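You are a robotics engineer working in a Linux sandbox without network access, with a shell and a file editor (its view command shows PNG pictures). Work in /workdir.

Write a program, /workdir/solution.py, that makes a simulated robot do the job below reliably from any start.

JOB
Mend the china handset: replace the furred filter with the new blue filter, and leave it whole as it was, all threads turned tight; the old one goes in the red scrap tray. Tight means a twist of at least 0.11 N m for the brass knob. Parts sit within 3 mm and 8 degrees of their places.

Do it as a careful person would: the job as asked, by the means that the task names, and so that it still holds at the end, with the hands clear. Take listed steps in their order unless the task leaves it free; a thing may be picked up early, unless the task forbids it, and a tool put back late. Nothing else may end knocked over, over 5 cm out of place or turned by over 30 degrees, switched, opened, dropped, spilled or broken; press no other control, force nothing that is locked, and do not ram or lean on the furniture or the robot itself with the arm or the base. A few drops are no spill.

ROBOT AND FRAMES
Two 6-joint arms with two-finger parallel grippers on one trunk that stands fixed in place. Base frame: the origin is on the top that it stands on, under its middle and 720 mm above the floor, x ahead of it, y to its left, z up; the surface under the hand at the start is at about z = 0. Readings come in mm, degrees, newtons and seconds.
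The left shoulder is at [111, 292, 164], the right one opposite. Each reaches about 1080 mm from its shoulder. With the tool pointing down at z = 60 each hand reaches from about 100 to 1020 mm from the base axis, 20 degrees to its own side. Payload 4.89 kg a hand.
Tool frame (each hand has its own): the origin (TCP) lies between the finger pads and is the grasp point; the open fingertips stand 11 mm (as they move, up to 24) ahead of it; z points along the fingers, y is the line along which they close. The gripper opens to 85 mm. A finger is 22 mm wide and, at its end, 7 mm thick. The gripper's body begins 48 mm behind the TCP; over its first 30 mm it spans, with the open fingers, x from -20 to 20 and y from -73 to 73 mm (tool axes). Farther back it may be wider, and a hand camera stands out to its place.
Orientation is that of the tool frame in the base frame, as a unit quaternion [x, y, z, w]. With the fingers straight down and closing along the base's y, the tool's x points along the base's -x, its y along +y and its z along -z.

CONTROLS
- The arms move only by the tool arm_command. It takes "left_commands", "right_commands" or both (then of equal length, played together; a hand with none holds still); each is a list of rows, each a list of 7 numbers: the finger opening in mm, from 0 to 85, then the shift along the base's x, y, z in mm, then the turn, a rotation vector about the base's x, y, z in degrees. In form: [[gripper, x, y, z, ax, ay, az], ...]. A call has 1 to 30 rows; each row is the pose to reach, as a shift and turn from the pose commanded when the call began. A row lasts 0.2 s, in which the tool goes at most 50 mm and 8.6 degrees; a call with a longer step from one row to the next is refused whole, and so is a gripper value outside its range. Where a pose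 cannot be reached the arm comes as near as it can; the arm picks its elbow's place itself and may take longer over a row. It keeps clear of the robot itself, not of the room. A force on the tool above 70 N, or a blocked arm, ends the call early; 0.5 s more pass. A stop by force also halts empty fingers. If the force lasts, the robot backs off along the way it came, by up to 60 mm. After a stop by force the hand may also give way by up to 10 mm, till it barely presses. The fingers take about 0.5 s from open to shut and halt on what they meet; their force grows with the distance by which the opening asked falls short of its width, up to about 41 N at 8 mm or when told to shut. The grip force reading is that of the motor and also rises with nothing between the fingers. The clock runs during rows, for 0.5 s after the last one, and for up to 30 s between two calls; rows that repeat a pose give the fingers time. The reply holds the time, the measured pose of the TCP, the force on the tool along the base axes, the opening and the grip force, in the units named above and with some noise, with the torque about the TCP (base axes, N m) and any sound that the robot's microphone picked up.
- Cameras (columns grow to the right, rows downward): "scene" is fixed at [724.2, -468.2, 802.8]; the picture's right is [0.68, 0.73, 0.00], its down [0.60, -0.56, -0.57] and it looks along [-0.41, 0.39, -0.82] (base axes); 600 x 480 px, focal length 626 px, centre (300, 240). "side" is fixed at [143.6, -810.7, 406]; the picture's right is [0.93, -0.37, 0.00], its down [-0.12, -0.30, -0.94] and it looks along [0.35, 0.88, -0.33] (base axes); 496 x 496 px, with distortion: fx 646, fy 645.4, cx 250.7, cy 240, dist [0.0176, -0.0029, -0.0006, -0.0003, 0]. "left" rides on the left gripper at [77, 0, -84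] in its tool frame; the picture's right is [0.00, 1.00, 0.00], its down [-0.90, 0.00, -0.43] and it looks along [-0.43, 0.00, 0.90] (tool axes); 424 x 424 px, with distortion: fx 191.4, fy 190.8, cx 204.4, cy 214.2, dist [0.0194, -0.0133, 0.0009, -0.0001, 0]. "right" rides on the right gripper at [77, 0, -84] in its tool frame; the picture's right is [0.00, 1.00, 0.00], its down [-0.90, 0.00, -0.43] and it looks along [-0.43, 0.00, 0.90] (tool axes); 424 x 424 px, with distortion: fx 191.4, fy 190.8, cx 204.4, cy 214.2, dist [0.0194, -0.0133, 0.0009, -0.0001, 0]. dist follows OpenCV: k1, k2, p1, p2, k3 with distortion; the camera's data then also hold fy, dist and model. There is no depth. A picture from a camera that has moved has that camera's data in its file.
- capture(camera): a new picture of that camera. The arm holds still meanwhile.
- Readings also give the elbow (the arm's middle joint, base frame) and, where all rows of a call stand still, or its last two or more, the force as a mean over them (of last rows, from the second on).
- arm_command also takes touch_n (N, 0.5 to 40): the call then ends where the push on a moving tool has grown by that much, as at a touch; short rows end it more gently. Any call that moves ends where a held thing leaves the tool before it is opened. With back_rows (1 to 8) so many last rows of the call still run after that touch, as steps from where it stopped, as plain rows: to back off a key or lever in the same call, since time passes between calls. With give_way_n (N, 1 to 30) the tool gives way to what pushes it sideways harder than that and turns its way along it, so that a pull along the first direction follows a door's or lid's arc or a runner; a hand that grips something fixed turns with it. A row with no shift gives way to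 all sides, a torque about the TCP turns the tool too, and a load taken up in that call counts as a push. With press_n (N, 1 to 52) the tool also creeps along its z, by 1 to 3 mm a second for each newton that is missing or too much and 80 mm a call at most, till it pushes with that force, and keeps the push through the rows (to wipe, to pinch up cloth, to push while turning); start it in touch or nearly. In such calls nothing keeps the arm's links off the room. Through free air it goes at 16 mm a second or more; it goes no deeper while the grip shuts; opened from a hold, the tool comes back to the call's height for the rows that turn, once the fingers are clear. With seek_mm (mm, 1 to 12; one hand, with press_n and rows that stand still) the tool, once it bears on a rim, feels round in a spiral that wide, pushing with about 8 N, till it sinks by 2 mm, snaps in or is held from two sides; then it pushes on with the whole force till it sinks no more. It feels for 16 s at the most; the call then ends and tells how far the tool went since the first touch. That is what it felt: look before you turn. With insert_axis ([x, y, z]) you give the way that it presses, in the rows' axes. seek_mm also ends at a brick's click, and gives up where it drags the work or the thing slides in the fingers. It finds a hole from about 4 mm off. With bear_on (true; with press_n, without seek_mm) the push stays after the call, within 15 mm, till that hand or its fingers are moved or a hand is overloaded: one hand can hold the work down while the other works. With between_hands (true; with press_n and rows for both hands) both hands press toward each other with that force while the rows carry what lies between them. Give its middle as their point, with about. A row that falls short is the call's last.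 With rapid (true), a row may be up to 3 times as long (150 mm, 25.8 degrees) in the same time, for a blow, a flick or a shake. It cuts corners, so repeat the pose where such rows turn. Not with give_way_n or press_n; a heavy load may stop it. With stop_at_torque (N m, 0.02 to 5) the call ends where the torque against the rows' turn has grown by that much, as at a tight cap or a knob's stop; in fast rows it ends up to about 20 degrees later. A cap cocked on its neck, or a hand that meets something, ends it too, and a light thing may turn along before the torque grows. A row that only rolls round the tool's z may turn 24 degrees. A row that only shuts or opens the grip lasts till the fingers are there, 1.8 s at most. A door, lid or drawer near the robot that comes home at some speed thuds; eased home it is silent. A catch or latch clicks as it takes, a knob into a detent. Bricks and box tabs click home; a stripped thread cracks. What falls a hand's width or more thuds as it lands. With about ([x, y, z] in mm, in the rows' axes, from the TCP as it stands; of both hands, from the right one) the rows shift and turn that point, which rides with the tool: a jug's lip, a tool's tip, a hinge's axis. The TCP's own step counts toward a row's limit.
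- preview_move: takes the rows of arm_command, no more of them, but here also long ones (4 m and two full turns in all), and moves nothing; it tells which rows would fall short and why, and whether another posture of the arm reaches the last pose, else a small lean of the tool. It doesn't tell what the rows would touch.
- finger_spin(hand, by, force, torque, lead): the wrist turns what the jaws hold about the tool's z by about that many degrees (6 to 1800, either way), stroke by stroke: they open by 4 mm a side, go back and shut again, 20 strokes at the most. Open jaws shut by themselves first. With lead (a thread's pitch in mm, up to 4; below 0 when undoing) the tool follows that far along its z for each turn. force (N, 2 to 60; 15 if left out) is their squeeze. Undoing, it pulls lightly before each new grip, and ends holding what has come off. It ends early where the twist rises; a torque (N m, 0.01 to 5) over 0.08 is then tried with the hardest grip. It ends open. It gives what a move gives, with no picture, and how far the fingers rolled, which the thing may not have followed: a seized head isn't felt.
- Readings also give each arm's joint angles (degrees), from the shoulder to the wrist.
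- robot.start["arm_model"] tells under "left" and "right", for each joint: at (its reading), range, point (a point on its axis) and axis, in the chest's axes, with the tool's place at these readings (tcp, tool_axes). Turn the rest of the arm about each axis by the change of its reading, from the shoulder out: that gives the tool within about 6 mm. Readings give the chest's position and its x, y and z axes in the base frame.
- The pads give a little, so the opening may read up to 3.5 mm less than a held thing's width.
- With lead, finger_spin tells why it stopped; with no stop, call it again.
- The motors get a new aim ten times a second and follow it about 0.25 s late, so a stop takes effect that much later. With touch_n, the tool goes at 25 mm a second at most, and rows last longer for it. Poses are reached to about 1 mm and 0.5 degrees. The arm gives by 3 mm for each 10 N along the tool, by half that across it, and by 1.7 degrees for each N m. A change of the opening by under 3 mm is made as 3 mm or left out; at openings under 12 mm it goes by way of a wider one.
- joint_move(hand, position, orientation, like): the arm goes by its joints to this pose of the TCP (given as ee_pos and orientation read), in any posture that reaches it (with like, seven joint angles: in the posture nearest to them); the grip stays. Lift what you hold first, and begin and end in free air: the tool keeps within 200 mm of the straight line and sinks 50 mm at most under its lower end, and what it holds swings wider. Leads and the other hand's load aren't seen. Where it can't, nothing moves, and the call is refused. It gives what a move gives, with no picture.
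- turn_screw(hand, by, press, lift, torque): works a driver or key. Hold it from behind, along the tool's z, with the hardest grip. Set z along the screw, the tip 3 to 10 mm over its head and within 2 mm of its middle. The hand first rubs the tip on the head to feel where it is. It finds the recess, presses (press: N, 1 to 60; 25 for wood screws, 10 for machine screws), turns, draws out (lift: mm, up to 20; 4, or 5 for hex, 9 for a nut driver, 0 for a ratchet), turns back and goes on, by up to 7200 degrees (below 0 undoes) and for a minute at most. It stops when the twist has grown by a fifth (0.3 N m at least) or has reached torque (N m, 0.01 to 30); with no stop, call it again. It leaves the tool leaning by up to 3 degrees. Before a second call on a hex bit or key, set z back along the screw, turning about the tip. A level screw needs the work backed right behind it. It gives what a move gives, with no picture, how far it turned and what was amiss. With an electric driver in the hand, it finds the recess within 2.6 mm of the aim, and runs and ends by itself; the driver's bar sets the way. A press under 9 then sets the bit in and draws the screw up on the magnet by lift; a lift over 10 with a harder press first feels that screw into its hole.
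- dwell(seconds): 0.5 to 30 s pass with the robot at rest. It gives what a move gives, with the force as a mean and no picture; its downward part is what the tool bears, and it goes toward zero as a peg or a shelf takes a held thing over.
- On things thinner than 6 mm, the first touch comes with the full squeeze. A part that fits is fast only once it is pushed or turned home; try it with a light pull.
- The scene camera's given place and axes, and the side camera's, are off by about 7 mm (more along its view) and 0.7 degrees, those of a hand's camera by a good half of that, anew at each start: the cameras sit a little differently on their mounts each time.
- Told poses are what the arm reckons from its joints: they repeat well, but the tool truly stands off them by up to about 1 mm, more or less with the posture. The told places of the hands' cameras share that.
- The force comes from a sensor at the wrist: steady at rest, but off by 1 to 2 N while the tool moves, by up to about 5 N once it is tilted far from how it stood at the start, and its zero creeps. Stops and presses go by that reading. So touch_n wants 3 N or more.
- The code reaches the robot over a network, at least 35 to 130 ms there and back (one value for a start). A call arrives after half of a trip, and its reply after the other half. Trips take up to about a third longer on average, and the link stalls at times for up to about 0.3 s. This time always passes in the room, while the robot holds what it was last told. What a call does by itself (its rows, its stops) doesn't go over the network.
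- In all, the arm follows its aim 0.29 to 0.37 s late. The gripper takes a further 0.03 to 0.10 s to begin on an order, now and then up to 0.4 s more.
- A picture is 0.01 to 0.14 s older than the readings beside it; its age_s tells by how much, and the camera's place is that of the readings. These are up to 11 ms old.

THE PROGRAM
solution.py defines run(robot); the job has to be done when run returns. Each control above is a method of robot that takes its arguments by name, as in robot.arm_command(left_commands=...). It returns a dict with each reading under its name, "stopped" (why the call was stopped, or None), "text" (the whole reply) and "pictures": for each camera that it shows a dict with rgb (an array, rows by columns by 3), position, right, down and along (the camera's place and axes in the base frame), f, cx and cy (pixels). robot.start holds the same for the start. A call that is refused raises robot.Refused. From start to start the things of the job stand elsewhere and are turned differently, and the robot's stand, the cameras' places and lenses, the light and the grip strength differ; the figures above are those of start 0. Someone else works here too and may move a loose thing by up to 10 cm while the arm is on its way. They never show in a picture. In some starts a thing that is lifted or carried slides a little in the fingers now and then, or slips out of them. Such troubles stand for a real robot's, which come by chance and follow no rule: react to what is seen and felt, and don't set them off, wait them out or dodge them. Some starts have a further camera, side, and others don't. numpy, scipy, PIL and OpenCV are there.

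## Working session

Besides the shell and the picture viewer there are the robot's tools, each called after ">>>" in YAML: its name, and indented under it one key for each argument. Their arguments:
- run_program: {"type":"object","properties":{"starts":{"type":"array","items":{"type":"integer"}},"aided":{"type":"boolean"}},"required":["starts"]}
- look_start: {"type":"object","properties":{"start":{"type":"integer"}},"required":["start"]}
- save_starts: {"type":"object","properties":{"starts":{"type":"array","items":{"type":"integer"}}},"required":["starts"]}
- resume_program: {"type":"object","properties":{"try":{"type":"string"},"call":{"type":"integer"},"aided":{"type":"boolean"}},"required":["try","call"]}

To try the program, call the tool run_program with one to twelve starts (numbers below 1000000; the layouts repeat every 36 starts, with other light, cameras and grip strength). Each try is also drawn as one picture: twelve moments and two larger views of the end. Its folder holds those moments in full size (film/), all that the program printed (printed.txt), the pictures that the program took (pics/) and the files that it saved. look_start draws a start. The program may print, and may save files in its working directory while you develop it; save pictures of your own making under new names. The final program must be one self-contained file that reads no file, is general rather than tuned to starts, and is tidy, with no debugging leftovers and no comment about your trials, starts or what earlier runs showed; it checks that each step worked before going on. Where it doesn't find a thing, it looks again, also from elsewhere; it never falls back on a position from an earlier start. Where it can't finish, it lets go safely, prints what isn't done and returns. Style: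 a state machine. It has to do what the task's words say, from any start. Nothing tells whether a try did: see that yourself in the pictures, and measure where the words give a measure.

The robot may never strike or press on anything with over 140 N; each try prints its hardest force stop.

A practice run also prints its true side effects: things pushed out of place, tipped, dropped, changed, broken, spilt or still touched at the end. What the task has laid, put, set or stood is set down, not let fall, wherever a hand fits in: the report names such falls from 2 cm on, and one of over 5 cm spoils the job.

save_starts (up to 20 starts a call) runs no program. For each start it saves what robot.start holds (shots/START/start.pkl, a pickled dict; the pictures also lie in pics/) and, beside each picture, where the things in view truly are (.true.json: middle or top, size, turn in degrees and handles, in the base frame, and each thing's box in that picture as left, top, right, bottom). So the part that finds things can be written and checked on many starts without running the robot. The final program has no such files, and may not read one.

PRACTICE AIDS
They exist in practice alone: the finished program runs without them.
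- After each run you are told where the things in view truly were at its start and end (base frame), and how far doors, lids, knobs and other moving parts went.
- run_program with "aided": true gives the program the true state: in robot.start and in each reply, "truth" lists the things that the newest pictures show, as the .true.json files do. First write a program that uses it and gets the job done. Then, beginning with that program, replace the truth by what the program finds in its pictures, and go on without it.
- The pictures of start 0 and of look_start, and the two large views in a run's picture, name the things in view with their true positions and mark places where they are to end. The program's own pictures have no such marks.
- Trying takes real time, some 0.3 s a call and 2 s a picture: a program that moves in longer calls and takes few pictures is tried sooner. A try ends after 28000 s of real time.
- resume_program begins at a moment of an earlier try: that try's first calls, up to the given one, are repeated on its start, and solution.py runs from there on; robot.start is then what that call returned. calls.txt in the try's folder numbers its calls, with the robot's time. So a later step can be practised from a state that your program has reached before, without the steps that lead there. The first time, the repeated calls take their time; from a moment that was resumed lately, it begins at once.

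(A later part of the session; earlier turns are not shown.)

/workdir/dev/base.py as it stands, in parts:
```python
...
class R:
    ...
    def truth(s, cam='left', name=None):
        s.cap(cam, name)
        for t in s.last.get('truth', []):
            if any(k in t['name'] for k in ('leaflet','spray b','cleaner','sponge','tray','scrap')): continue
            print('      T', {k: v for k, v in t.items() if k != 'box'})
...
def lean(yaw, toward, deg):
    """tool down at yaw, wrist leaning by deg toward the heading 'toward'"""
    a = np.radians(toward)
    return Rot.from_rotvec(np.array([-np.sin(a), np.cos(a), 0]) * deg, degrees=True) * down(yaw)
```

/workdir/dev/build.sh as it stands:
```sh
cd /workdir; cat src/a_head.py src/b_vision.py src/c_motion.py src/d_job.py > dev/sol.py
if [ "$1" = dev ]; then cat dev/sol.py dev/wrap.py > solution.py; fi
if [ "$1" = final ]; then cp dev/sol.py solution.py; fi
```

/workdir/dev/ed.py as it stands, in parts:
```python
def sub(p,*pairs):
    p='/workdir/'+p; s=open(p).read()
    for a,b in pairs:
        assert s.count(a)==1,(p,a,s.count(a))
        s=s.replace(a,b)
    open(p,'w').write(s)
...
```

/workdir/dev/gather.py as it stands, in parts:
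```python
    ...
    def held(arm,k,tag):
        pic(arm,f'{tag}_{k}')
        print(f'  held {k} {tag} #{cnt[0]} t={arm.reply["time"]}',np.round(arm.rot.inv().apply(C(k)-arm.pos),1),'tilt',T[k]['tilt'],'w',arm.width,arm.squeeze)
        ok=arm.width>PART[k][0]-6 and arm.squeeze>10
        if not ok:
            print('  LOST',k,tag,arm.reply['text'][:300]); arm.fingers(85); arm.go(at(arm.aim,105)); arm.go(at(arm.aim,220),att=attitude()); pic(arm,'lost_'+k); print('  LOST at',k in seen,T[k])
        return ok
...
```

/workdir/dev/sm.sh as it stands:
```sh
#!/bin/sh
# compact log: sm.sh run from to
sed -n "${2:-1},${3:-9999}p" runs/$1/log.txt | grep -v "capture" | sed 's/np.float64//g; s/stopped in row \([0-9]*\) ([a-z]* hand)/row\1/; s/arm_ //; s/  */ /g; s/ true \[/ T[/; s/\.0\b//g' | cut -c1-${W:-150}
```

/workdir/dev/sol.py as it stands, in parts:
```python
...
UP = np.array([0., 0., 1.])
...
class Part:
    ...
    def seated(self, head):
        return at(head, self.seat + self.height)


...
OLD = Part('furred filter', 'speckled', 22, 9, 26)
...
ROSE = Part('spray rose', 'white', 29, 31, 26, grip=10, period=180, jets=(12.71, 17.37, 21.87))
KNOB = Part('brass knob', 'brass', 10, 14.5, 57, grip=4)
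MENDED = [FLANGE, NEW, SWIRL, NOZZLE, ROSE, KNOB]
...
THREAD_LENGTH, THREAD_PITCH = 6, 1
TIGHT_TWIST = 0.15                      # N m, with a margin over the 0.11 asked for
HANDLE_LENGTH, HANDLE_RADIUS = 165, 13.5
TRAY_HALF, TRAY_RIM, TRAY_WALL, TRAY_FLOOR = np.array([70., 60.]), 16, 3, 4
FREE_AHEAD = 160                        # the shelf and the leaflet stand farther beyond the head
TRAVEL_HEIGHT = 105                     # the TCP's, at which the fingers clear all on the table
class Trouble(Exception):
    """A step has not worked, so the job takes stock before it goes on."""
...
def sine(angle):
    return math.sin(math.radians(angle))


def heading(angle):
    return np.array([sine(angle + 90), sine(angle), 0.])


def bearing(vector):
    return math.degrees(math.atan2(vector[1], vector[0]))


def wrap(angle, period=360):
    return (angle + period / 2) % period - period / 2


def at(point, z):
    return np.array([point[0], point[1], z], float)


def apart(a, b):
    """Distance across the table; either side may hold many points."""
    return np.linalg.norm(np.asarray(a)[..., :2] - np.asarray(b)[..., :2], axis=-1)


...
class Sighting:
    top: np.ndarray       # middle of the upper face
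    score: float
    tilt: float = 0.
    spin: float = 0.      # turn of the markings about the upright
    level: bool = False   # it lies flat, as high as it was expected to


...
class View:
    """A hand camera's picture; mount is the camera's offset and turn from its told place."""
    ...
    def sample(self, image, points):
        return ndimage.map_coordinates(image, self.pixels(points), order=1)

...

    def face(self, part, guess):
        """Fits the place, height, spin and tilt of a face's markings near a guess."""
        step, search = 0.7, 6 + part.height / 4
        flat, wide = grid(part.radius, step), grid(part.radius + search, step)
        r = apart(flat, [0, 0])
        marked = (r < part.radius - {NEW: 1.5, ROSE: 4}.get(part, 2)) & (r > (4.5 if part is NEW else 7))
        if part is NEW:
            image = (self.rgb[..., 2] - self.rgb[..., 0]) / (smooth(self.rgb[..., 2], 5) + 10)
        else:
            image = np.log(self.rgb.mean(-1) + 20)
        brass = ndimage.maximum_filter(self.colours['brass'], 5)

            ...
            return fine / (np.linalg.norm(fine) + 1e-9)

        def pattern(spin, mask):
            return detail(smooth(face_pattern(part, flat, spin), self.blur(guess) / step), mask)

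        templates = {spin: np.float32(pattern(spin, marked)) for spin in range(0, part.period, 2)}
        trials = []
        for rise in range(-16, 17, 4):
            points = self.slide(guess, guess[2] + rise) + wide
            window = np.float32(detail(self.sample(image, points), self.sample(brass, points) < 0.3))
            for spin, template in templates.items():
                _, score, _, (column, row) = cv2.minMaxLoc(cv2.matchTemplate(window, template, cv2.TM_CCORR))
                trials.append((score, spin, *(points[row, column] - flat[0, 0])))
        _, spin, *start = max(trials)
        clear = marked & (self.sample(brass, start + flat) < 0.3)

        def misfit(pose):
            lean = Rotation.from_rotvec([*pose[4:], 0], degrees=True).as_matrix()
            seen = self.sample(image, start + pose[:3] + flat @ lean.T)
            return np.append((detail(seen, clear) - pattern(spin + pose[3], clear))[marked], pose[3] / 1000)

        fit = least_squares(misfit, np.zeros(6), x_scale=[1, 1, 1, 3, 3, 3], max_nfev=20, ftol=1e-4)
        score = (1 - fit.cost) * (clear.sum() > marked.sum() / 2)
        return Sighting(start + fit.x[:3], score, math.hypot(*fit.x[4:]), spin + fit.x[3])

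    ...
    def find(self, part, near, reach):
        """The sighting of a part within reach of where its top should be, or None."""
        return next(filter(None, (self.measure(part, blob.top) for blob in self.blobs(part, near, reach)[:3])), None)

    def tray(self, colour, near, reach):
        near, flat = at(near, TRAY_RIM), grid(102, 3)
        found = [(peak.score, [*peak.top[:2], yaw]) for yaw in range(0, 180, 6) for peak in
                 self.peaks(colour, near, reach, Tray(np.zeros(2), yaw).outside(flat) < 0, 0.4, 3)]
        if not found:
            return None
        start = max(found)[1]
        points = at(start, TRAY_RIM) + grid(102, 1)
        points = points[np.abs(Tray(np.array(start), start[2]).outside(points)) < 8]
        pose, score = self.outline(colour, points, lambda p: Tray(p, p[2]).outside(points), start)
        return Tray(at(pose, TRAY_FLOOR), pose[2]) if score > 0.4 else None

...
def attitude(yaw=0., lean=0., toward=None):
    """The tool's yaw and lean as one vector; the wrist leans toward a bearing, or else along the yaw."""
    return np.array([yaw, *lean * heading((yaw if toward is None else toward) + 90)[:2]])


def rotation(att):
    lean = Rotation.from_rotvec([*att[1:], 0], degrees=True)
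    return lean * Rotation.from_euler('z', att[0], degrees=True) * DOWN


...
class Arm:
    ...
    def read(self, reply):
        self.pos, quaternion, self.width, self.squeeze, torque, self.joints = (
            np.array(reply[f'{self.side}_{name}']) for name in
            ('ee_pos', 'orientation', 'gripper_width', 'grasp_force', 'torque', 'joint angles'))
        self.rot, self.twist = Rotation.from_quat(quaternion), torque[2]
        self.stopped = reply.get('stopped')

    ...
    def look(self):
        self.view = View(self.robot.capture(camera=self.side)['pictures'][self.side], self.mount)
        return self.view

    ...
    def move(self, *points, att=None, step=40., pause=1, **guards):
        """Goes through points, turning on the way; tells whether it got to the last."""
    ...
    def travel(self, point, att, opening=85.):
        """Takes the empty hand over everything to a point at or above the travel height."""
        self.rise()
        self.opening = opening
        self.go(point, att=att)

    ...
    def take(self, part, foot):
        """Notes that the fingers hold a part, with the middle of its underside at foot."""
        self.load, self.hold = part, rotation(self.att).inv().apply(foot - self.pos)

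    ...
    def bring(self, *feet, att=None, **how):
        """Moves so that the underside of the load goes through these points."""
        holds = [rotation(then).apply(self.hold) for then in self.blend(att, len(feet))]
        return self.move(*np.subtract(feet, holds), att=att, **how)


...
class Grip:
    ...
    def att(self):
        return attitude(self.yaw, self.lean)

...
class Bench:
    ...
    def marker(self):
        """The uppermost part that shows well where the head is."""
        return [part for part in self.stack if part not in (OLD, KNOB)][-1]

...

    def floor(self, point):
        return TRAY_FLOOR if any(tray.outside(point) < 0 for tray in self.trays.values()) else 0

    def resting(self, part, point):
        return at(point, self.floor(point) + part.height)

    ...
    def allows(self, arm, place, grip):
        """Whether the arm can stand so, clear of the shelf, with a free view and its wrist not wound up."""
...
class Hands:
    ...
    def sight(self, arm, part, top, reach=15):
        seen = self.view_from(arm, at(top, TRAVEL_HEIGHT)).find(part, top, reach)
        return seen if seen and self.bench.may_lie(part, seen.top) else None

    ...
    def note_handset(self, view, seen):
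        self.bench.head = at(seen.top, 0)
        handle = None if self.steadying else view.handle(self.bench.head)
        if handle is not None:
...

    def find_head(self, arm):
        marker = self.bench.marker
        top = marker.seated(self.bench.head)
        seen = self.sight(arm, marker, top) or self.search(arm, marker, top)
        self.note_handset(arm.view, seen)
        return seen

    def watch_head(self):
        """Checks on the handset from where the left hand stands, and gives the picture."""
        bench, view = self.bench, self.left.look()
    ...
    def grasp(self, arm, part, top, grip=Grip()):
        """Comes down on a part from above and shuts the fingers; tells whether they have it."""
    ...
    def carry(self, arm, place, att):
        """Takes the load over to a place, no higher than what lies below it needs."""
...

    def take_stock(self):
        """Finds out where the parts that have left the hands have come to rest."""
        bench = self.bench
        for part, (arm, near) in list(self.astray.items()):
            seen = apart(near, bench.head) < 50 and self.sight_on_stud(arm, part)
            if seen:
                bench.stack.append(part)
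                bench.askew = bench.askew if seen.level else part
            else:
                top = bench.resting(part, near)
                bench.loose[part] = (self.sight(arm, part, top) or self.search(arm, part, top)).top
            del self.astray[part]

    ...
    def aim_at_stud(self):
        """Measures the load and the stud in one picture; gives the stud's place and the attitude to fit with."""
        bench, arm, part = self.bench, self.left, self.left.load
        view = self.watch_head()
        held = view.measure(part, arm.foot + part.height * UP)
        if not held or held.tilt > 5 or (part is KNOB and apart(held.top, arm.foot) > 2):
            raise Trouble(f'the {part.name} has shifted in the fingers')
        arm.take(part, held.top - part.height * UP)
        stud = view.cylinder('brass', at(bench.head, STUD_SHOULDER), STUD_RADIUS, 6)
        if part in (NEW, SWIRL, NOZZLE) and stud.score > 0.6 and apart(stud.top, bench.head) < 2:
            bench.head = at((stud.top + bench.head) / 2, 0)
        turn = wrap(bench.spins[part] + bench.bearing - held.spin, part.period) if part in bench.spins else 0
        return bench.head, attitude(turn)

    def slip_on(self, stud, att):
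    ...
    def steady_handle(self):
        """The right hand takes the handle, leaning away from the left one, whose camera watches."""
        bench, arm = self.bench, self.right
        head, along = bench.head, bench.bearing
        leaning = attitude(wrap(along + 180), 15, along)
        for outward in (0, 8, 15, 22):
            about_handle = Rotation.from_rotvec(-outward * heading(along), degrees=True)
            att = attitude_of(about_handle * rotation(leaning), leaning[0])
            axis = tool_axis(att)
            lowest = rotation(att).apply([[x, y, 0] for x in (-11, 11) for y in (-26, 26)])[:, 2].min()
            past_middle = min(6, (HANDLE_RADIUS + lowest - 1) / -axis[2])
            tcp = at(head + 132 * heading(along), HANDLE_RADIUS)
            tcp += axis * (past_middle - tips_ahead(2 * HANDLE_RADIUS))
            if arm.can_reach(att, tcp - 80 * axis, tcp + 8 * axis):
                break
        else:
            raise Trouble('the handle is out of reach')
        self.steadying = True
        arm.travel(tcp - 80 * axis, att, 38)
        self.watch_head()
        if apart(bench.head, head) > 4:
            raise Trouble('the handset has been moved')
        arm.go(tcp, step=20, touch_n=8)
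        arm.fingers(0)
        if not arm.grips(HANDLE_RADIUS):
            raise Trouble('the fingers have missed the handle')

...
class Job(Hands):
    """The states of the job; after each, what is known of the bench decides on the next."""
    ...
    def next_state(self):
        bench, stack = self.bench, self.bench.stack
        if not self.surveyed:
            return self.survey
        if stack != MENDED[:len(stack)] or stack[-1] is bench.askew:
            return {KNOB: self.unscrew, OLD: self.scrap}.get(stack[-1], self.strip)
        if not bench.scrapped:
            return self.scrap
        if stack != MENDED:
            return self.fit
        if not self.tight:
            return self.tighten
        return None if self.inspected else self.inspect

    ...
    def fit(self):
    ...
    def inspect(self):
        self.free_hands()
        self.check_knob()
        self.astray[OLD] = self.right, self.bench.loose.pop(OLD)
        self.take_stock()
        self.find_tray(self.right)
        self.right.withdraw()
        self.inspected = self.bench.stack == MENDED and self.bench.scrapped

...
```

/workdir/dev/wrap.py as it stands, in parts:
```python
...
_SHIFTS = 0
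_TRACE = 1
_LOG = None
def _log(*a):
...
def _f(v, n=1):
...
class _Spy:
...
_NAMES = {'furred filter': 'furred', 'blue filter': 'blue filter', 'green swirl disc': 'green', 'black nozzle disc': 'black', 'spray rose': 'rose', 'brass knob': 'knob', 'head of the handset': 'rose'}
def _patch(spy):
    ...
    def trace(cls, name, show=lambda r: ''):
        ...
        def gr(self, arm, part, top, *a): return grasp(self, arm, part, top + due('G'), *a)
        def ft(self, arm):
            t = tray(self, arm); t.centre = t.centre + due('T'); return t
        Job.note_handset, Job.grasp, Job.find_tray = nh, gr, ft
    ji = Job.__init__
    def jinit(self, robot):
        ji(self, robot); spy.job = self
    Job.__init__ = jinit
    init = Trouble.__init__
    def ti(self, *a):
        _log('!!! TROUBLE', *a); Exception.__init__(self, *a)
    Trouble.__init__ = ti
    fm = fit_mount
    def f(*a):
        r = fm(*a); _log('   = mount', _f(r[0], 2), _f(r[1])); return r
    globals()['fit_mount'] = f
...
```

>>> run_program:
  starts: [350,355,326,357]
  aided: true

```text
start 350: the program ran to its end; ended at 760 s after 309 calls; force stops 0; side effects: none; picture: runs/026_start350/film.png
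truly, at the start (base frame, mm): china handset body middle [298.0, -30.0, 33.0], turned -90.0 degrees; blue filter middle [307.0, 319.0, 9.0], turned -8.0 degrees; spray rose middle [298.0, 42.0, 42.0], turned -90.0 degrees; brass knob middle [298.0, 42.0, 64.0], turned -90.0 degrees; scrap top [309.0, -268.0, 4.0], turned -92.0 degrees; bathroom cleaner spray middle [661.0, 250.0, 374.0], turned -180.0 degrees; bathroom cleaner trigger middle [693.0, 250.0, 437.0], turned to -0.0 degrees (shut 0.0, open 22.0); cleaning sponge middle [650.0, 130.0, 277.0]; glass cleaner spray middle [661.0, 380.0, 374.0], turned -180.0 degrees; glass cleaner trigger middle [693.0, 380.0, 437.0], turned to -0.0 degrees (shut 0.0, open 22.0); handset leaflet middle [602.0, -334.0, 133.0], turned -94.0 degrees; tile sponge middle [650.0, 10.0, 277.0]; red scrap tray middle [309.0, -268.0, 8.0], turned -92.0 degrees; white spares tray middle [317.0, 283.0, 8.0], turned -83.0 degrees
truly, at the end (base frame, mm): china handset body middle [299.0, -29.0, 33.0], turned -90.0 degrees; blue filter middle [298.0, 43.0, 31.0], turned 57.0 degrees; spray rose middle [299.0, 42.0, 42.0], turned -89.0 degrees; brass knob middle [299.0, 42.0, 64.0], turned -106.0 degrees; furred filter middle [310.0, -268.0, 9.0], turned -89.0 degrees; scrap top [309.0, -268.0, 4.0], turned -92.0 degrees; red scrap tray middle [309.0, -268.0, 8.0], turned -92.0 degrees; glass cleaner spray middle [661.0, 380.0, 374.0], turned -180.0 degrees; white spares tray middle [317.0, 283.0, 8.0], turned -83.0 degrees; handset leaflet middle [602.0, -334.0, 133.0], turned -94.0 degrees; bathroom cleaner spray middle [661.0, 250.0, 374.0], turned -180.0 degrees; glass cleaner trigger middle [693.0, 380.0, 437.0], turned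 to -0.0 degrees (shut 0.0, open 22.0); bathroom cleaner trigger middle [693.0, 250.0, 437.0], turned to -0.0 degrees (shut 0.0, open 22.0); cleaning sponge middle [650.0, 130.0, 277.0]
truly, parts that move: bathroom cleaner trigger turns from 0 (shut) to 22 (open) degrees: -0 at the start, -0 to -0 on the way, -0 at the end; glass cleaner trigger turns from 0 (shut) to 22 (open) degrees: -0 at the start, -0 to -0 on the way, -0 at the end
The handset is mended, and the furred filter lies in the scrap tray.
calls 247 time 759.7

start 355: the program ran to its end; ended at 786 s after 500 calls; force stops 0; side effects: none; picture: runs/026_start355/film.png
truly, at the start (base frame, mm): china handset body middle [298.0, -30.0, 33.0], turned -90.0 degrees; blue filter middle [301.0, 237.0, 9.0], turned -28.0 degrees; spray rose middle [298.0, 42.0, 42.0], turned -90.0 degrees; brass knob middle [298.0, 42.0, 64.0], turned -90.0 degrees; scrap top [313.0, -287.0, 4.0], turned -99.0 degrees; bathroom cleaner spray middle [661.0, 250.0, 374.0], turned -180.0 degrees; cleaning sponge middle [650.0, 130.0, 277.0]; bathroom cleaner trigger middle [693.0, 250.0, 437.0], turned to -0.0 degrees (shut 0.0, open 22.0); glass cleaner spray middle [661.0, 380.0, 374.0], turned -180.0 degrees; tile sponge middle [650.0, 10.0, 277.0]; glass cleaner trigger middle [693.0, 380.0, 437.0], turned to -0.0 degrees (shut 0.0, open 22.0); handset leaflet middle [604.0, -360.0, 133.0], turned -88.0 degrees; white spares tray middle [298.0, 225.0, 8.0], turned -62.0 degrees; red scrap tray middle [313.0, -287.0, 8.0], turned -99.0 degrees
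truly, at the end (base frame, mm): china handset body middle [298.0, -28.0, 33.0], turned -90.0 degrees; blue filter middle [298.0, 43.0, 30.0], turned -28.0 degrees; green swirl disc middle [298.0, 44.0, 39.0], turned -91.0 degrees; black nozzle disc middle [297.0, 44.0, 48.0], turned -86.0 degrees; spray rose middle [309.0, 42.0, 56.0], turned -95.0 degrees; brass knob middle [217.0, 73.0, 7.0], turned -92.0 degrees; furred filter middle [313.0, -287.0, 9.0], turned -90.0 degrees; scrap top [313.0, -287.0, 4.0], turned -99.0 degrees; white spares tray middle [298.0, 225.0, 8.0], turned -62.0 degrees; red scrap tray middle [313.0, -287.0, 8.0], turned -99.0 degrees; handset leaflet middle [604.0, -360.0, 133.0], turned -88.0 degrees
truly, parts that move: bathroom cleaner trigger turns from 0 (shut) to 22 (open) degrees: -0 at the start, -0 to -0 on the way, -0 at the end; glass cleaner trigger turns from 0 (shut) to 22 (open) degrees: -0 at the start, -0 to -0 on the way, -0 at the end
fit: the spray rose has slipped out of the fingers
recover: the spray rose was not found
recover: the spray rose was not found
recover: the spray rose was not found
recover: the spray rose was not found
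recover: the spray rose was not found
recover: the spray rose was not found
Not done: fitting the spray rose, fitting the brass knob, tightening the knob, the last check
calls 389 time 785.9

start 326: the program ran to its end; ended at 784 s after 327 calls; force stops 0; side effects: none; picture: runs/026_start326/film.png
truly, at the start (base frame, mm): china handset body middle [248.0, -80.0, 33.0], turned -90.0 degrees; blue filter middle [234.0, 224.0, 9.0], turned 36.0 degrees; spray rose middle [248.0, -8.0, 42.0], turned -90.0 degrees; brass knob middle [248.0, -8.0, 64.0], turned -90.0 degrees; scrap top [236.0, -361.0, 4.0], turned -81.0 degrees; cleaning sponge middle [600.0, 80.0, 277.0]; bathroom cleaner spray middle [611.0, 200.0, 374.0], turned -180.0 degrees; tile sponge middle [600.0, -40.0, 277.0]; glass cleaner spray middle [611.0, 330.0, 374.0], turned -180.0 degrees; handset leaflet middle [527.0, -405.0, 133.0], turned -79.0 degrees
truly, at the end (base frame, mm): china handset body middle [248.0, -80.0, 33.0], turned -90.0 degrees; spray rose middle [248.0, -8.0, 42.0], turned -90.0 degrees; brass knob middle [248.0, -8.0, 64.0], turned -102.0 degrees; furred filter middle [256.0, -354.0, 9.0], turned -70.0 degrees; scrap top [236.0, -361.0, 4.0], turned -81.0 degrees; handset leaflet middle [527.0, -405.0, 133.0], turned -79.0 degrees; red scrap tray middle [236.0, -361.0, 8.0], turned -81.0 degrees; bathroom cleaner spray middle [611.0, 200.0, 374.0], turned -180.0 degrees; guest towel middle [581.0, 733.0, 341.0], its own corners [[593.0, 596.0, 218.0], [606.0, 867.0, 226.0], [572.0, 865.0, 224.0], [564.0, 600.0, 228.0]], 12% lying open; white spares tray middle [250.0, 183.0, 8.0], turned -83.0 degrees; tile sponge middle [600.0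, -40.0, 277.0]; cleaning sponge middle [600.0, 80.0, 277.0]
The handset is mended, and the furred filter lies in the scrap tray.
calls 266 time 783.6

start 357: the program ran to its end; ended at 739 s after 314 calls; force stops 0; side effects: none; picture: runs/026_start357/film.png
truly, at the start (base frame, mm): china handset body middle [198.0, -130.0, 33.0], turned -90.0 degrees; blue filter middle [238.0, 147.0, 9.0], turned 160.0 degrees; spray rose middle [198.0, -58.0, 42.0], turned -90.0 degrees; brass knob middle [198.0, -58.0, 64.0], turned -90.0 degrees; scrap top [200.0, -398.0, 4.0], turned -87.0 degrees; tile sponge middle [550.0, -90.0, 277.0]; cleaning sponge middle [550.0, 30.0, 277.0]; bathroom cleaner spray middle [561.0, 150.0, 374.0], turned -180.0 degrees; handset leaflet middle [476.0, -417.0, 133.0], turned -99.0 degrees; glass cleaner spray middle [561.0, 280.0, 374.0], turned -180.0 degrees; white spares tray middle [256.0, 184.0, 8.0], turned -124.0 degrees; diverter collar middle [426.0, -592.0, -119.0], turned -90.0 degrees; bell shroud middle [360.0, -580.0, -107.0], turned -90.0 degrees
truly, at the end (base frame, mm): china handset body middle [197.0, -130.0, 33.0], turned -90.0 degrees; blue filter middle [197.0, -59.0, 31.0], turned 115.0 degrees; spray rose middle [198.0, -59.0, 42.0], turned -91.0 degrees; brass knob middle [197.0, -59.0, 64.0], turned -105.0 degrees; furred filter middle [221.0, -393.0, 9.0], turned -81.0 degrees; scrap top [200.0, -398.0, 4.0], turned -87.0 degrees; glass cleaner spray middle [561.0, 280.0, 374.0], turned -180.0 degrees; handset leaflet middle [476.0, -417.0, 133.0], turned -99.0 degrees; guest towel middle [531.0, 683.0, 341.0], its own corners [[543.0, 546.0, 218.0], [556.0, 817.0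, 226.0], [522.0, 815.0, 224.0], [514.0, 550.0, 228.0]], 12% lying open; tile sponge middle [550.0, -90.0, 277.0]; red scrap tray middle [200.0, -398.0, 8.0], turned -87.0 degrees; bathroom cleaner spray middle [561.0, 150.0, 374.0], turned -180.0 degrees; white spares tray middle [256.0, 184.0, 8.0], turned -124.0 degrees; cleaning sponge middle [550.0, 30.0, 277.0]
The handset is mended, and the furred filter lies in the scrap tray.
calls 267 time 739.0
```

```bash
cd /workdir; sh dev/build.sh final; n=$(grep -n "TROUBLE" runs/026_start355/log.txt | head -1 | cut -d: -f1); W=190 dev/sm.sh 026_start355 $((n-34)) $((n+32)) | sed 's/body \[[^;]*;//; s/tNone//g'
```

```text
 #169 t461 l 13r [38 0 -0 -36 0 0 0] {'touch_n': 5} -> [296.6 43.2 66.5] w 50 g 37.2 F [0 0 1] Tz 0.02 STOP row12: the force on the tool changed 
 #170 t463 l 3r [63 0 0 0 0 0 0] -> [296.6 43.2 66.5] w 62.8 g 0.1 F [0 0 0] Tz 0.02 
 #171 t464 l 2r [63 0 0 38 0 0 0] -> [296.6 43.3 105] w 62.8 g 0.2 F [-0 -0 -0] Tz -0.01 
 #172 t465 l 2r [85 -0 0 0 -0 0 -0] -> [296.7 43.2 104.9] w 84.8 g 0 F [0 -0 -0] Tz 0 
 measure black nozzle disc [293.4 43.5 53] -> [296.3 43.7 53] s0.98 tilt 0.3 spin 90.5 T[297 44 49] yaw -90 tilt 0
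* fit
* pick_up left spray rose
 #174 t467 l 4r [85 80 29 0 0 0 0] -> [376.5 72.1 104.7] w 84.8 g 0.1 F [0 0 1] Tz 0.01 
 TRUE  rose [377 72 16] y-90 t0; knob [217 73 7] y-92 t0;
 #176 t469 l 2r [78 0 0 0 0 0 0] -> [376.4 72 104.8] w 78 g 0.1 F [0 0 1] Tz 0.01 
 TRUE  rose [377 72 16] y-90 t0; knob [217 73 7] y-92 t0;
 #177 t470 l 2r [78 0 0 -19 0 0 0] -> [376.5 73 85.8] w 78 g 0.1 F [0 0 0] Tz 0.01 
 TRUE  rose [377 72 16] y-90 t0; knob [217 73 7] y-92 t0;
 measure spray rose [375.4 72.3 31] -> [376.7 72.4 31] s0.95 tilt 0.2 spin 90.5 T[377 72 16] yaw -90 tilt 0
* grasp left spray rose [376.7 72.4 31] Grip(yaw=0, lean=0, offset=(0), gap=6.5)
 #179 t475 l 9r [71 -0 -0 -56 0 0 0] {'touch_n': 6} -> [376.7 72 29.3] w 70.8 g 0.2 F [0 -0 1] Tz 0.01 
 TRUE  rose [377 72 16] y-90 t0; knob [217 73 7] y-92 t0;
 #180 t476 l 3r [46 0 0 0 0 0 0] -> [376.7 72 29.5] w 58 g 36.6 F [-0 -0 1] Tz 0.01 
 TRUE  rose [377 72 16] y-90 t0; knob [217 73 7] y-92 t0;
 = pick_up True
 #181 t479 l 9r [46 0 0 74 0 0 0] -> [376.1 72.2 104] w 58 g 36.3 F [0 0 -1] Tz 0.01 
 TRUE  rose [377 73 90] y-90 t0; knob [217 73 7] y-92 t0;
 #182 t480 l 3r [46 -45 -29 -0 0 0 0] -> [331.2 43.5 103.6] w 58 g 37 F [1 0 -0] Tz 0.01 
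 TRUE  rose [332 44 89] y-90 t0; knob [217 73 7] y-92 t0;
* aim_at_stud
 measure black nozzle disc [293.4 45 53] -> [296.4 43.7 53] s0.91 tilt 0.9 spin 90.6 T[297 44 49] yaw -90 tilt 0
 measure spray rose [331.4 43.6 105] -> [331.2 43.9 105] s0.94 tilt 0.2 spin 90.5 T[332 44 89] yaw -90 tilt 0
 = aim_at_stud [296.4 43.7 0][-0.5 0 0]
* slip_on [296.4 43.7 0] [-0.5 0 0]
 #184 t483 l 4r [46 -35 0 0 0 0 -1] -> [296.1 43.5 103.4] w 46 g 0.1 F [0 -0 0] Tz 0.01 STOP row4: the held thing left the tool; 
 TRUE  rose [309 42 56] y-95 t40; knob [217 73 7] y-92 t0;
!!! TROUBLE the spray rose has slipped out of the fingers
* recover
 #185 t485 l 3r [71 0 0 0 0 0 0] -> [296.1 43.5 103.3] w 70.8 g 0.1 F [0 -0 0] Tz 0.01 
 TRUE  rose [309 42 56] y-95 t40; knob [217 73 7] y-92 t0;
 #186 t486 l 2r [85 0 0 2 0 0 1] -> [296.1 43.7 104.6] w 85.2 g 0.1 F [0 0 0] Tz 0.01 
 TRUE  rose [309 42 56] y-95 t40; knob [217 73 7] y-92 t0;
 #188 t488 l 2r [85 -0 0 0 0 0 0] -> [296.1 43.7 104.6] w 85.2 g 0 F [0 0 0] Tz 0.01 
 TRUE  rose [309 42 56] y-95 t40; knob [217 73 7] y-92 t0;
* search left spray rose [296.2 43.9 31]
 #190 t490 l 4r [85 60 0 95 0 0 0] -> [356.8 43.9 200.6] w 85.2 g 0 F [-0 0 0] Tz 0 
 TRUE  rose [309 42 56] y-95 t40; knob [217 73 7] y-92 t0;
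 #192 t492 l 6r [85 -69 114 -95 0 0 0] -> [286.8 158 105.2] w 85.2 g 0.1 F [1 -0 1] Tz 0.01 
 TRUE  rose [309 42 56] y-95 t40; knob [217 73 7] y-92 t0;
 measure spray rose [278 169.6 35] -> None T[309 42 56] yaw -95 tilt 40
 #194 t495 l 7r [85 11 -234 -0 0 0 0] -> [297.6 -76.3 104.5] w 85.2 g 0.1 F [1 0 0] Tz 0 
 TRUE  rose [309 42 56] y-95 t40; knob [217 73 7] y-92 t0;
 measure spray rose [291.7 -82.1 31] -> None T[309 42 56] yaw -95 tilt 40
 measure spray rose [291.7 -100.1 31] -> None T[309 42 56] yaw -95 tilt 40
 measure spray rose [290.2 -53.6 31] -> None T[309 42 56] yaw -95 tilt 40
 #196 t501 l 8r [85 39 220 135 0 0 0] -> [336.3 143.5 239.8] w 85.2 g 0.1 F [0 -0 0] Tz 0.01 
 TRUE  rose [309 42 56] y-95 t40; knob [217 73 7] y-92 t0;
 #198 t503 l 6r [85 -77 98 -135 0 0 0] -> [259.2 241.5 105.2] w 85.2 g 0 F [0 0 1] Tz 0 
 TRUE  rose [309 42 56] y-95 t40; knob [217 73 7] y-92 t0;
 measure spray rose [239.3 246.6 35] -> None T[309 42 56] yaw -95 tilt 40
 #200 t506 l 3r [85 25 -74 -0 0 0 0] -> [283.8 167.4 104.7] w 85.2 g 0 F [0 -0 0] Tz 0 
 TRUE  rose [309 42 56] y-95 t40; knob [217 73 7] y-92 t0;
```

View /workdir/runs/026_start355/film.png

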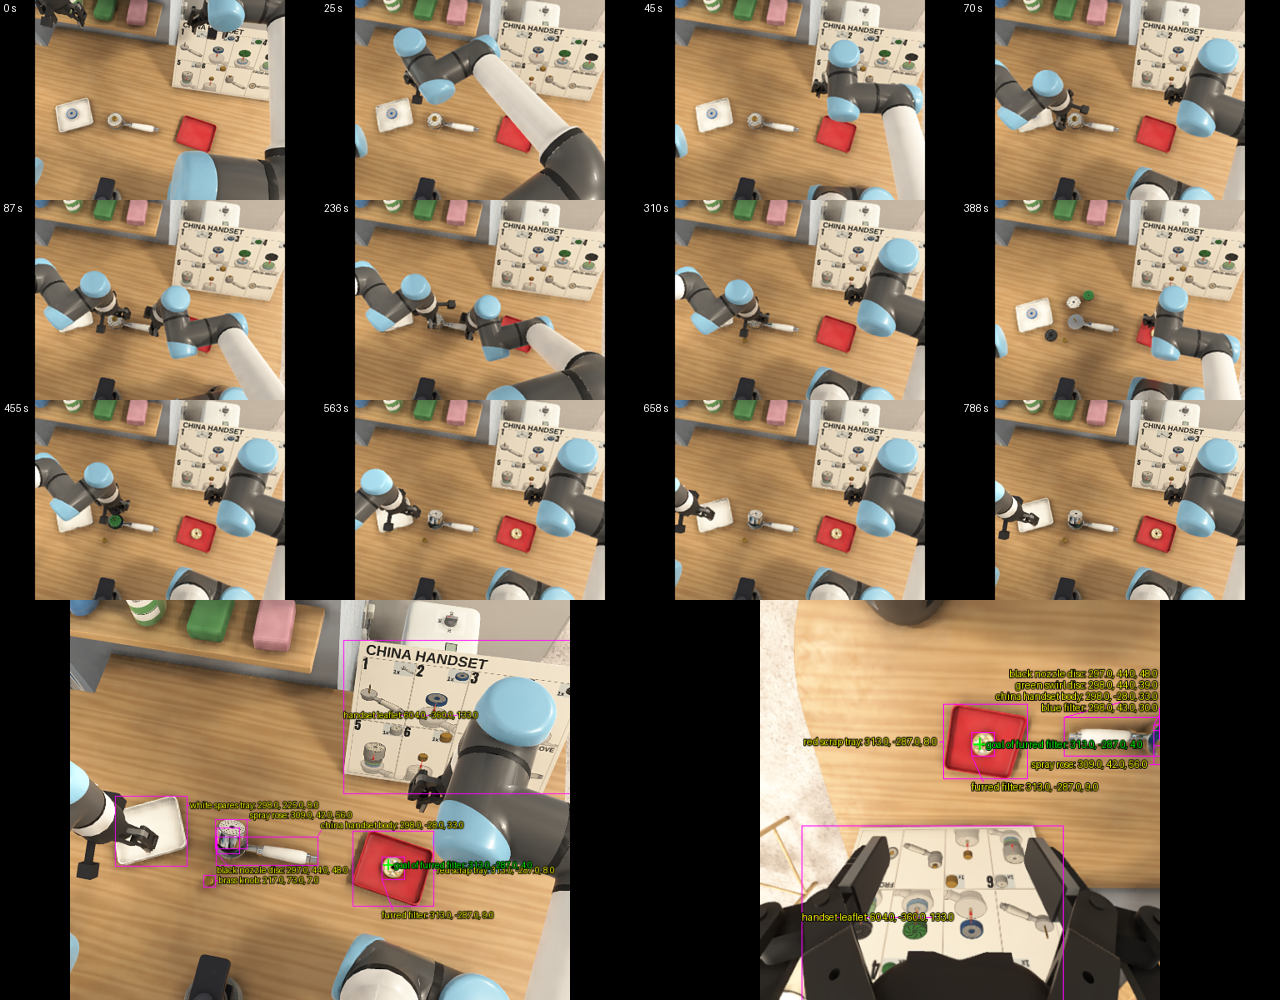

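```bash
cd /workdir; for s in 350 326 357; do echo $s; n=$(grep -n "slip_on" runs/026_start$s/log.txt | tail -1 | cut -d: -f1); sed -n "$n,\$p" runs/026_start$s/log.txt | grep TRUE | sed 's/ \[[^]]*\]//g; s/ t0//g; s/TRUE//; s/knob[^;]*;//; s/  */ /g; s/ y//g' | uniq -c | tr -s ' ' | tr '\n' '|' | cut -c1-500; echo; done; cat dev/ed.py; cat dev/pk.py | head -20
```

```text
350
 2 body-90.0; rose-89.0; | 6 body-89.0; rose-89.0; | 2 body-90.0; rose-89.0; | 1 body-89.0; rose-89.0; | 20 body-90.0; rose-89.0; |

326
 6 body-90.0; rose-90.0; | 2 body-90.0; rose-89.0; | 1 body-89.0; rose-89.0; | 1 body-90.0; rose-89.0; | 1 body-89.0; rose-89.0; | 4 body-90.0; rose-89.0; | 15 body-90.0; rose-90.0; |

357
 25 body-90.0; rose-91.0; |

def sub(p,*pairs):
    p='/workdir/'+p; s=open(p).read()
    for a,b in pairs:
        assert s.count(a)==1,(p,a,s.count(a))
        s=s.replace(a,b)
    open(p,'w').write(s)
def between(p,a,b,new):
    p='/workdir/'+p; s=open(p).read(); assert s.count(a)==1,(a,s.count(a)); i=s.index(a); j=s.index(b,i) if b else len(s)
    open(p,'w').write(s[:i]+new+s[j:])
import sys,pickle,numpy as np
from PIL import Image,ImageDraw
out,cols,scale=sys.argv[1],int(sys.argv[2]),float(sys.argv[3]); files=sys.argv[4:]
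crop=None
if files[0].startswith('crop='): crop=eval(files[0][5:]); files=files[1:]
ims=[]
for f in files:
    im=Image.fromarray(pickle.load(open(f,'rb'))['pic']['rgb'])
    if crop: im=im.crop(crop)
    im=im.resize((int(im.width*scale),int(im.height*scale)),Image.LANCZOS); ImageDraw.Draw(im).text((3,3),f.split('start')[-1],fill=(255,255,0)); ims.append(im)
w,h=ims[0].size; M=Image.new('RGB',(w*cols,h*((len(ims)+cols-1)//cols)))
for i,im in enumerate(ims): M.paste(im,(w*(i%cols),h*(i//cols)))
M.save(out)
```

```bash
cd /workdir; mkdir -p dev/keep_a; cp src/*.py dev/keep_a/; cd dev; cat > e1.py <<'E'
from ed import *
sub('src/a_head.py',
("""TIGHT_TWIST = 0.15                      # N m, with a margin over the 0.11 asked for
""","""TIGHT_TWIST = 0.15                      # N m, with a margin over the 0.11 asked for
SPIN_PLAY = 5                           # how far a part may sit turned, with a margin under the 8 allowed
"""),
("""def wrap(angle, period=360):""","""def leaning(turn):
    \"\"\"The rotation about a level line, from its x and y parts.\"\"\"
    return Rotation.from_rotvec([*turn, 0], degrees=True)


def wrap(angle, period=360):"""))
sub('src/b_vision.py',
("""    tilt: float = 0.
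    spin: float = 0.      # turn of the markings about the upright
    level: bool = False   # it lies flat, as high as it was expected to
""","""    lean: tuple = (0, 0)  # turn of that face about x and y
    spin: float = 0.      # turn of its markings about the upright
    level: bool = False   # it lies flat, as high as it was expected to

    @property
    def tilt(self):
        return math.hypot(*self.lean)
"""),
("""    def face(self, part, guess):
        \"\"\"Fits the place, height, spin and tilt of a face's markings near a guess.\"\"\"
        step, search = 0.7, 6 + part.height / 4
""","""    def face(self, part, guess, lean=(0, 0)):
        \"\"\"Fits the place, height, spin and lean of a face's markings near a guess.\"\"\"
        step, search, plane = 0.7, 6 + part.height / 4, leaning(lean).as_matrix().T
"""),
("guess[2] + rise) + wide\n","guess[2] + rise) + wide @ plane\n"),
("- flat[0, 0])))","- flat[0, 0] @ plane)))"),
("self.sample(brass, start + flat) < 0.3","self.sample(brass, start + flat @ plane) < 0.3"),
("""            lean = Rotation.from_rotvec([*pose[4:], 0], degrees=True).as_matrix()
            seen = self.sample(image, start + pose[:3] + flat @ lean.T)
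""","""            seen = self.sample(image, start + pose[:3] + flat @ leaning(lean + pose[4:]).as_matrix().T)
"""),
("math.hypot(*fit.x[4:]), spin","lean + fit.x[4:], spin"),
("""    def tray(self, colour, near, reach):""","""    def find_aslant(self, part, near, reach):
        \"\"\"The sighting of a marked part at any height, level or tilted toward the camera, or None.\"\"\"
        blobs = [blob for height in (20, 55) for blob in self.blobs(part, at(near, height), reach)[:2]]
        fits = [self.face(part, blob.top, tilt * heading(bearing(self.position - blob.top) + 90)[:2])
                for blob in blobs for tilt in range(0, 61, 15)]
        return max((seen for seen in fits if seen.score > 0.7), key=lambda seen: seen.score, default=None)

    def tray(self, colour, near, reach):"""))
sub('src/c_motion.py',
("""    lean = Rotation.from_rotvec([*att[1:], 0], degrees=True)
    return lean * Rotation""","""    return leaning(att[1:]) * Rotation"""),
("""    def floor(self, point):""","""    def turn_due(self, part, seen):
        \"\"\"The turn that would set a part against the handle as it was at first.\"\"\"
        return wrap(self.spins[part] + self.bearing - seen.spin, part.period) if part in self.spins else 0

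    def floor(self, point):"""))
sub('src/d_job.py',
("""        self.note_handset(arm.view, seen)
        return seen
""","""        self.note_handset(arm.view, seen)
        if abs(self.bench.turn_due(marker, seen)) > SPIN_PLAY:
            self.bench.askew = marker
        return seen
"""),
("""    def take_stock(self):""","""    def lay_flat(self, arm, part, near):
        \"\"\"Looks from all sides for a part that has landed on or against something, and sets it on the table.\"\"\"
        bench, seen = self.bench, None
        on_head = bench.marker.seated(bench.head) + part.height * UP
        for yaw in (0, -60, 60, -120, 120, -180):
            if not seen and bench.allows(arm, near, Grip(yaw)):
                arm.travel(at(near, TRAVEL_HEIGHT + 10), attitude(yaw))
                view = arm.look()
                seen = view.find_aslant(part, near, 60) if part.period else view.find(part, on_head, ROSE.radius)
        if not seen or (seen.tilt < 10 and seen.top[2] < TRAY_RIM + part.height):
            return None
        axis = leaning(seen.lean).apply(UP)
        middle = seen.top - axis * part.height / 2
        grip = Grip(wrap(bearing(middle - bench.head if seen.tilt < 10 else axis) + 30, 180) - 30)
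        arm.travel(at(middle, TRAVEL_HEIGHT + 10), grip.att)
        if not self.grasp(arm, part, middle + part.height / 2 * UP, grip):
            raise Trouble(f'the fingers have missed the {part.name}')
        arm.take(part, middle - (part.radius * sine(seen.tilt) + axis[2] * part.height / 2) * UP)
        arm.bring(arm.foot + 15 * axis, step=5)
        self.park(arm)
        return self.sight(arm, part, bench.resting(part, arm.foot), 30)

    def take_stock(self):"""),
("""                bench.askew = bench.askew if seen.level else part
            else:
                top = bench.resting(part, near)
                bench.loose[part] = (self.sight(arm, part, top) or self.search(arm, part, top)).top
""","""                if not seen.level or abs(bench.turn_due(part, seen)) > SPIN_PLAY:
                    bench.askew = part
            else:
                top = bench.resting(part, near)
                seen = self.sight(arm, part, top) or self.lay_flat(arm, part, near) or self.search(arm, part, top)
                bench.loose[part] = seen.top
"""),
("""        turn = wrap(bench.spins[part] + bench.bearing - held.spin, part.period) if part in bench.spins else 0
        return bench.head, attitude(turn)
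""","""        return bench.head, attitude(bench.turn_due(part, held))
"""),
("""        leaning = attitude(wrap(along + 180), 15, along)
""","""        backward = attitude(wrap(along + 180), 15, along)
"""),
("rotation(leaning), leaning[0])","rotation(backward), backward[0])"),
("or stack[-1] is bench.askew:","or bench.askew in stack:"),
("self.inspected = self.bench.stack == MENDED and self.bench.scrapped","self.inspected = self.bench.stack == MENDED and self.bench.scrapped and not self.bench.askew"))
s=open('wrap.py').read()
s=s.replace("_TRACE = 1","_TRACE = 0\n_OVER = dict(rose=0.9, knob=0.0, disc=0.6)")
s=s.replace("    init = Trouble.__init__\n","""    def truth_of(part):
        things = (spy.truth['things'] if isinstance(spy.truth, dict) else spy.truth) or []
        return ' '.join(f"true {_f(t['centre'])} tilt {t.get('tilt')}" for t in things if _NAMES[part.name] in t['name'] and 'centre' in t)
    fa = View.find_aslant
    def fas(self, part, near, reach):
        seen = fa(self, part, near, reach)
        _log('     aslant', part.name, _f(near), '->', seen and f'{_f(seen.top - leaning(seen.lean).apply(UP) * part.height / 2)} s{seen.score:.2f} tilt {seen.tilt:.0f} to {bearing(leaning(seen.lean).apply(UP)):.0f}', truth_of(part))
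        return seen
    View.find_aslant = fas
    trace(Job, 'lay_flat', lambda r: str(bool(r)))
    done = set()
    def over(self, arm, phase):
        part = arm.load
        if not _OVER or (phase, part) in done or part is OLD or apart(arm.foot, self.bench.head) > 45: return
        done.add((phase, part))
        if spy.rng.random() > _OVER['rose' if part is ROSE else 'knob' if part is KNOB else 'disc']: return
        d = spy.rng.uniform(4, 45) * heading(spy.rng.uniform(-20, 200))
        self.carry(arm, self.bench.head + d, arm.att)
        _log('!!! INJECT over', phase, part.name, _f(d, 0))
        wide = 2 * part.radius + 10
        rep = spy.r.arm_command(**{arm.side + '_commands': [[wide, 0, 0, 0, 0, 0, 0]] * 4 + [[arm.opening, 0, 0, 0, 0, 0, 0]] * 4})
        arm.move(arm.aim)
    slip, park = Job.slip_on, Job.park
    def sl(self, *a): over(self, self.left, 'fit'); return slip(self, *a)
    def pk(self, arm): over(self, arm, 'strip'); return park(self, arm)
    Job.slip_on, Job.park = sl, pk
    init = Trouble.__init__
""",1)
open('wrap.py','w').write(s)
E
python3 e1.py && cd .. && sh dev/build.sh dev && python3 -c "
import solution" && awk 'length>120' dev/sol.py
```

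```text
(no output)
```

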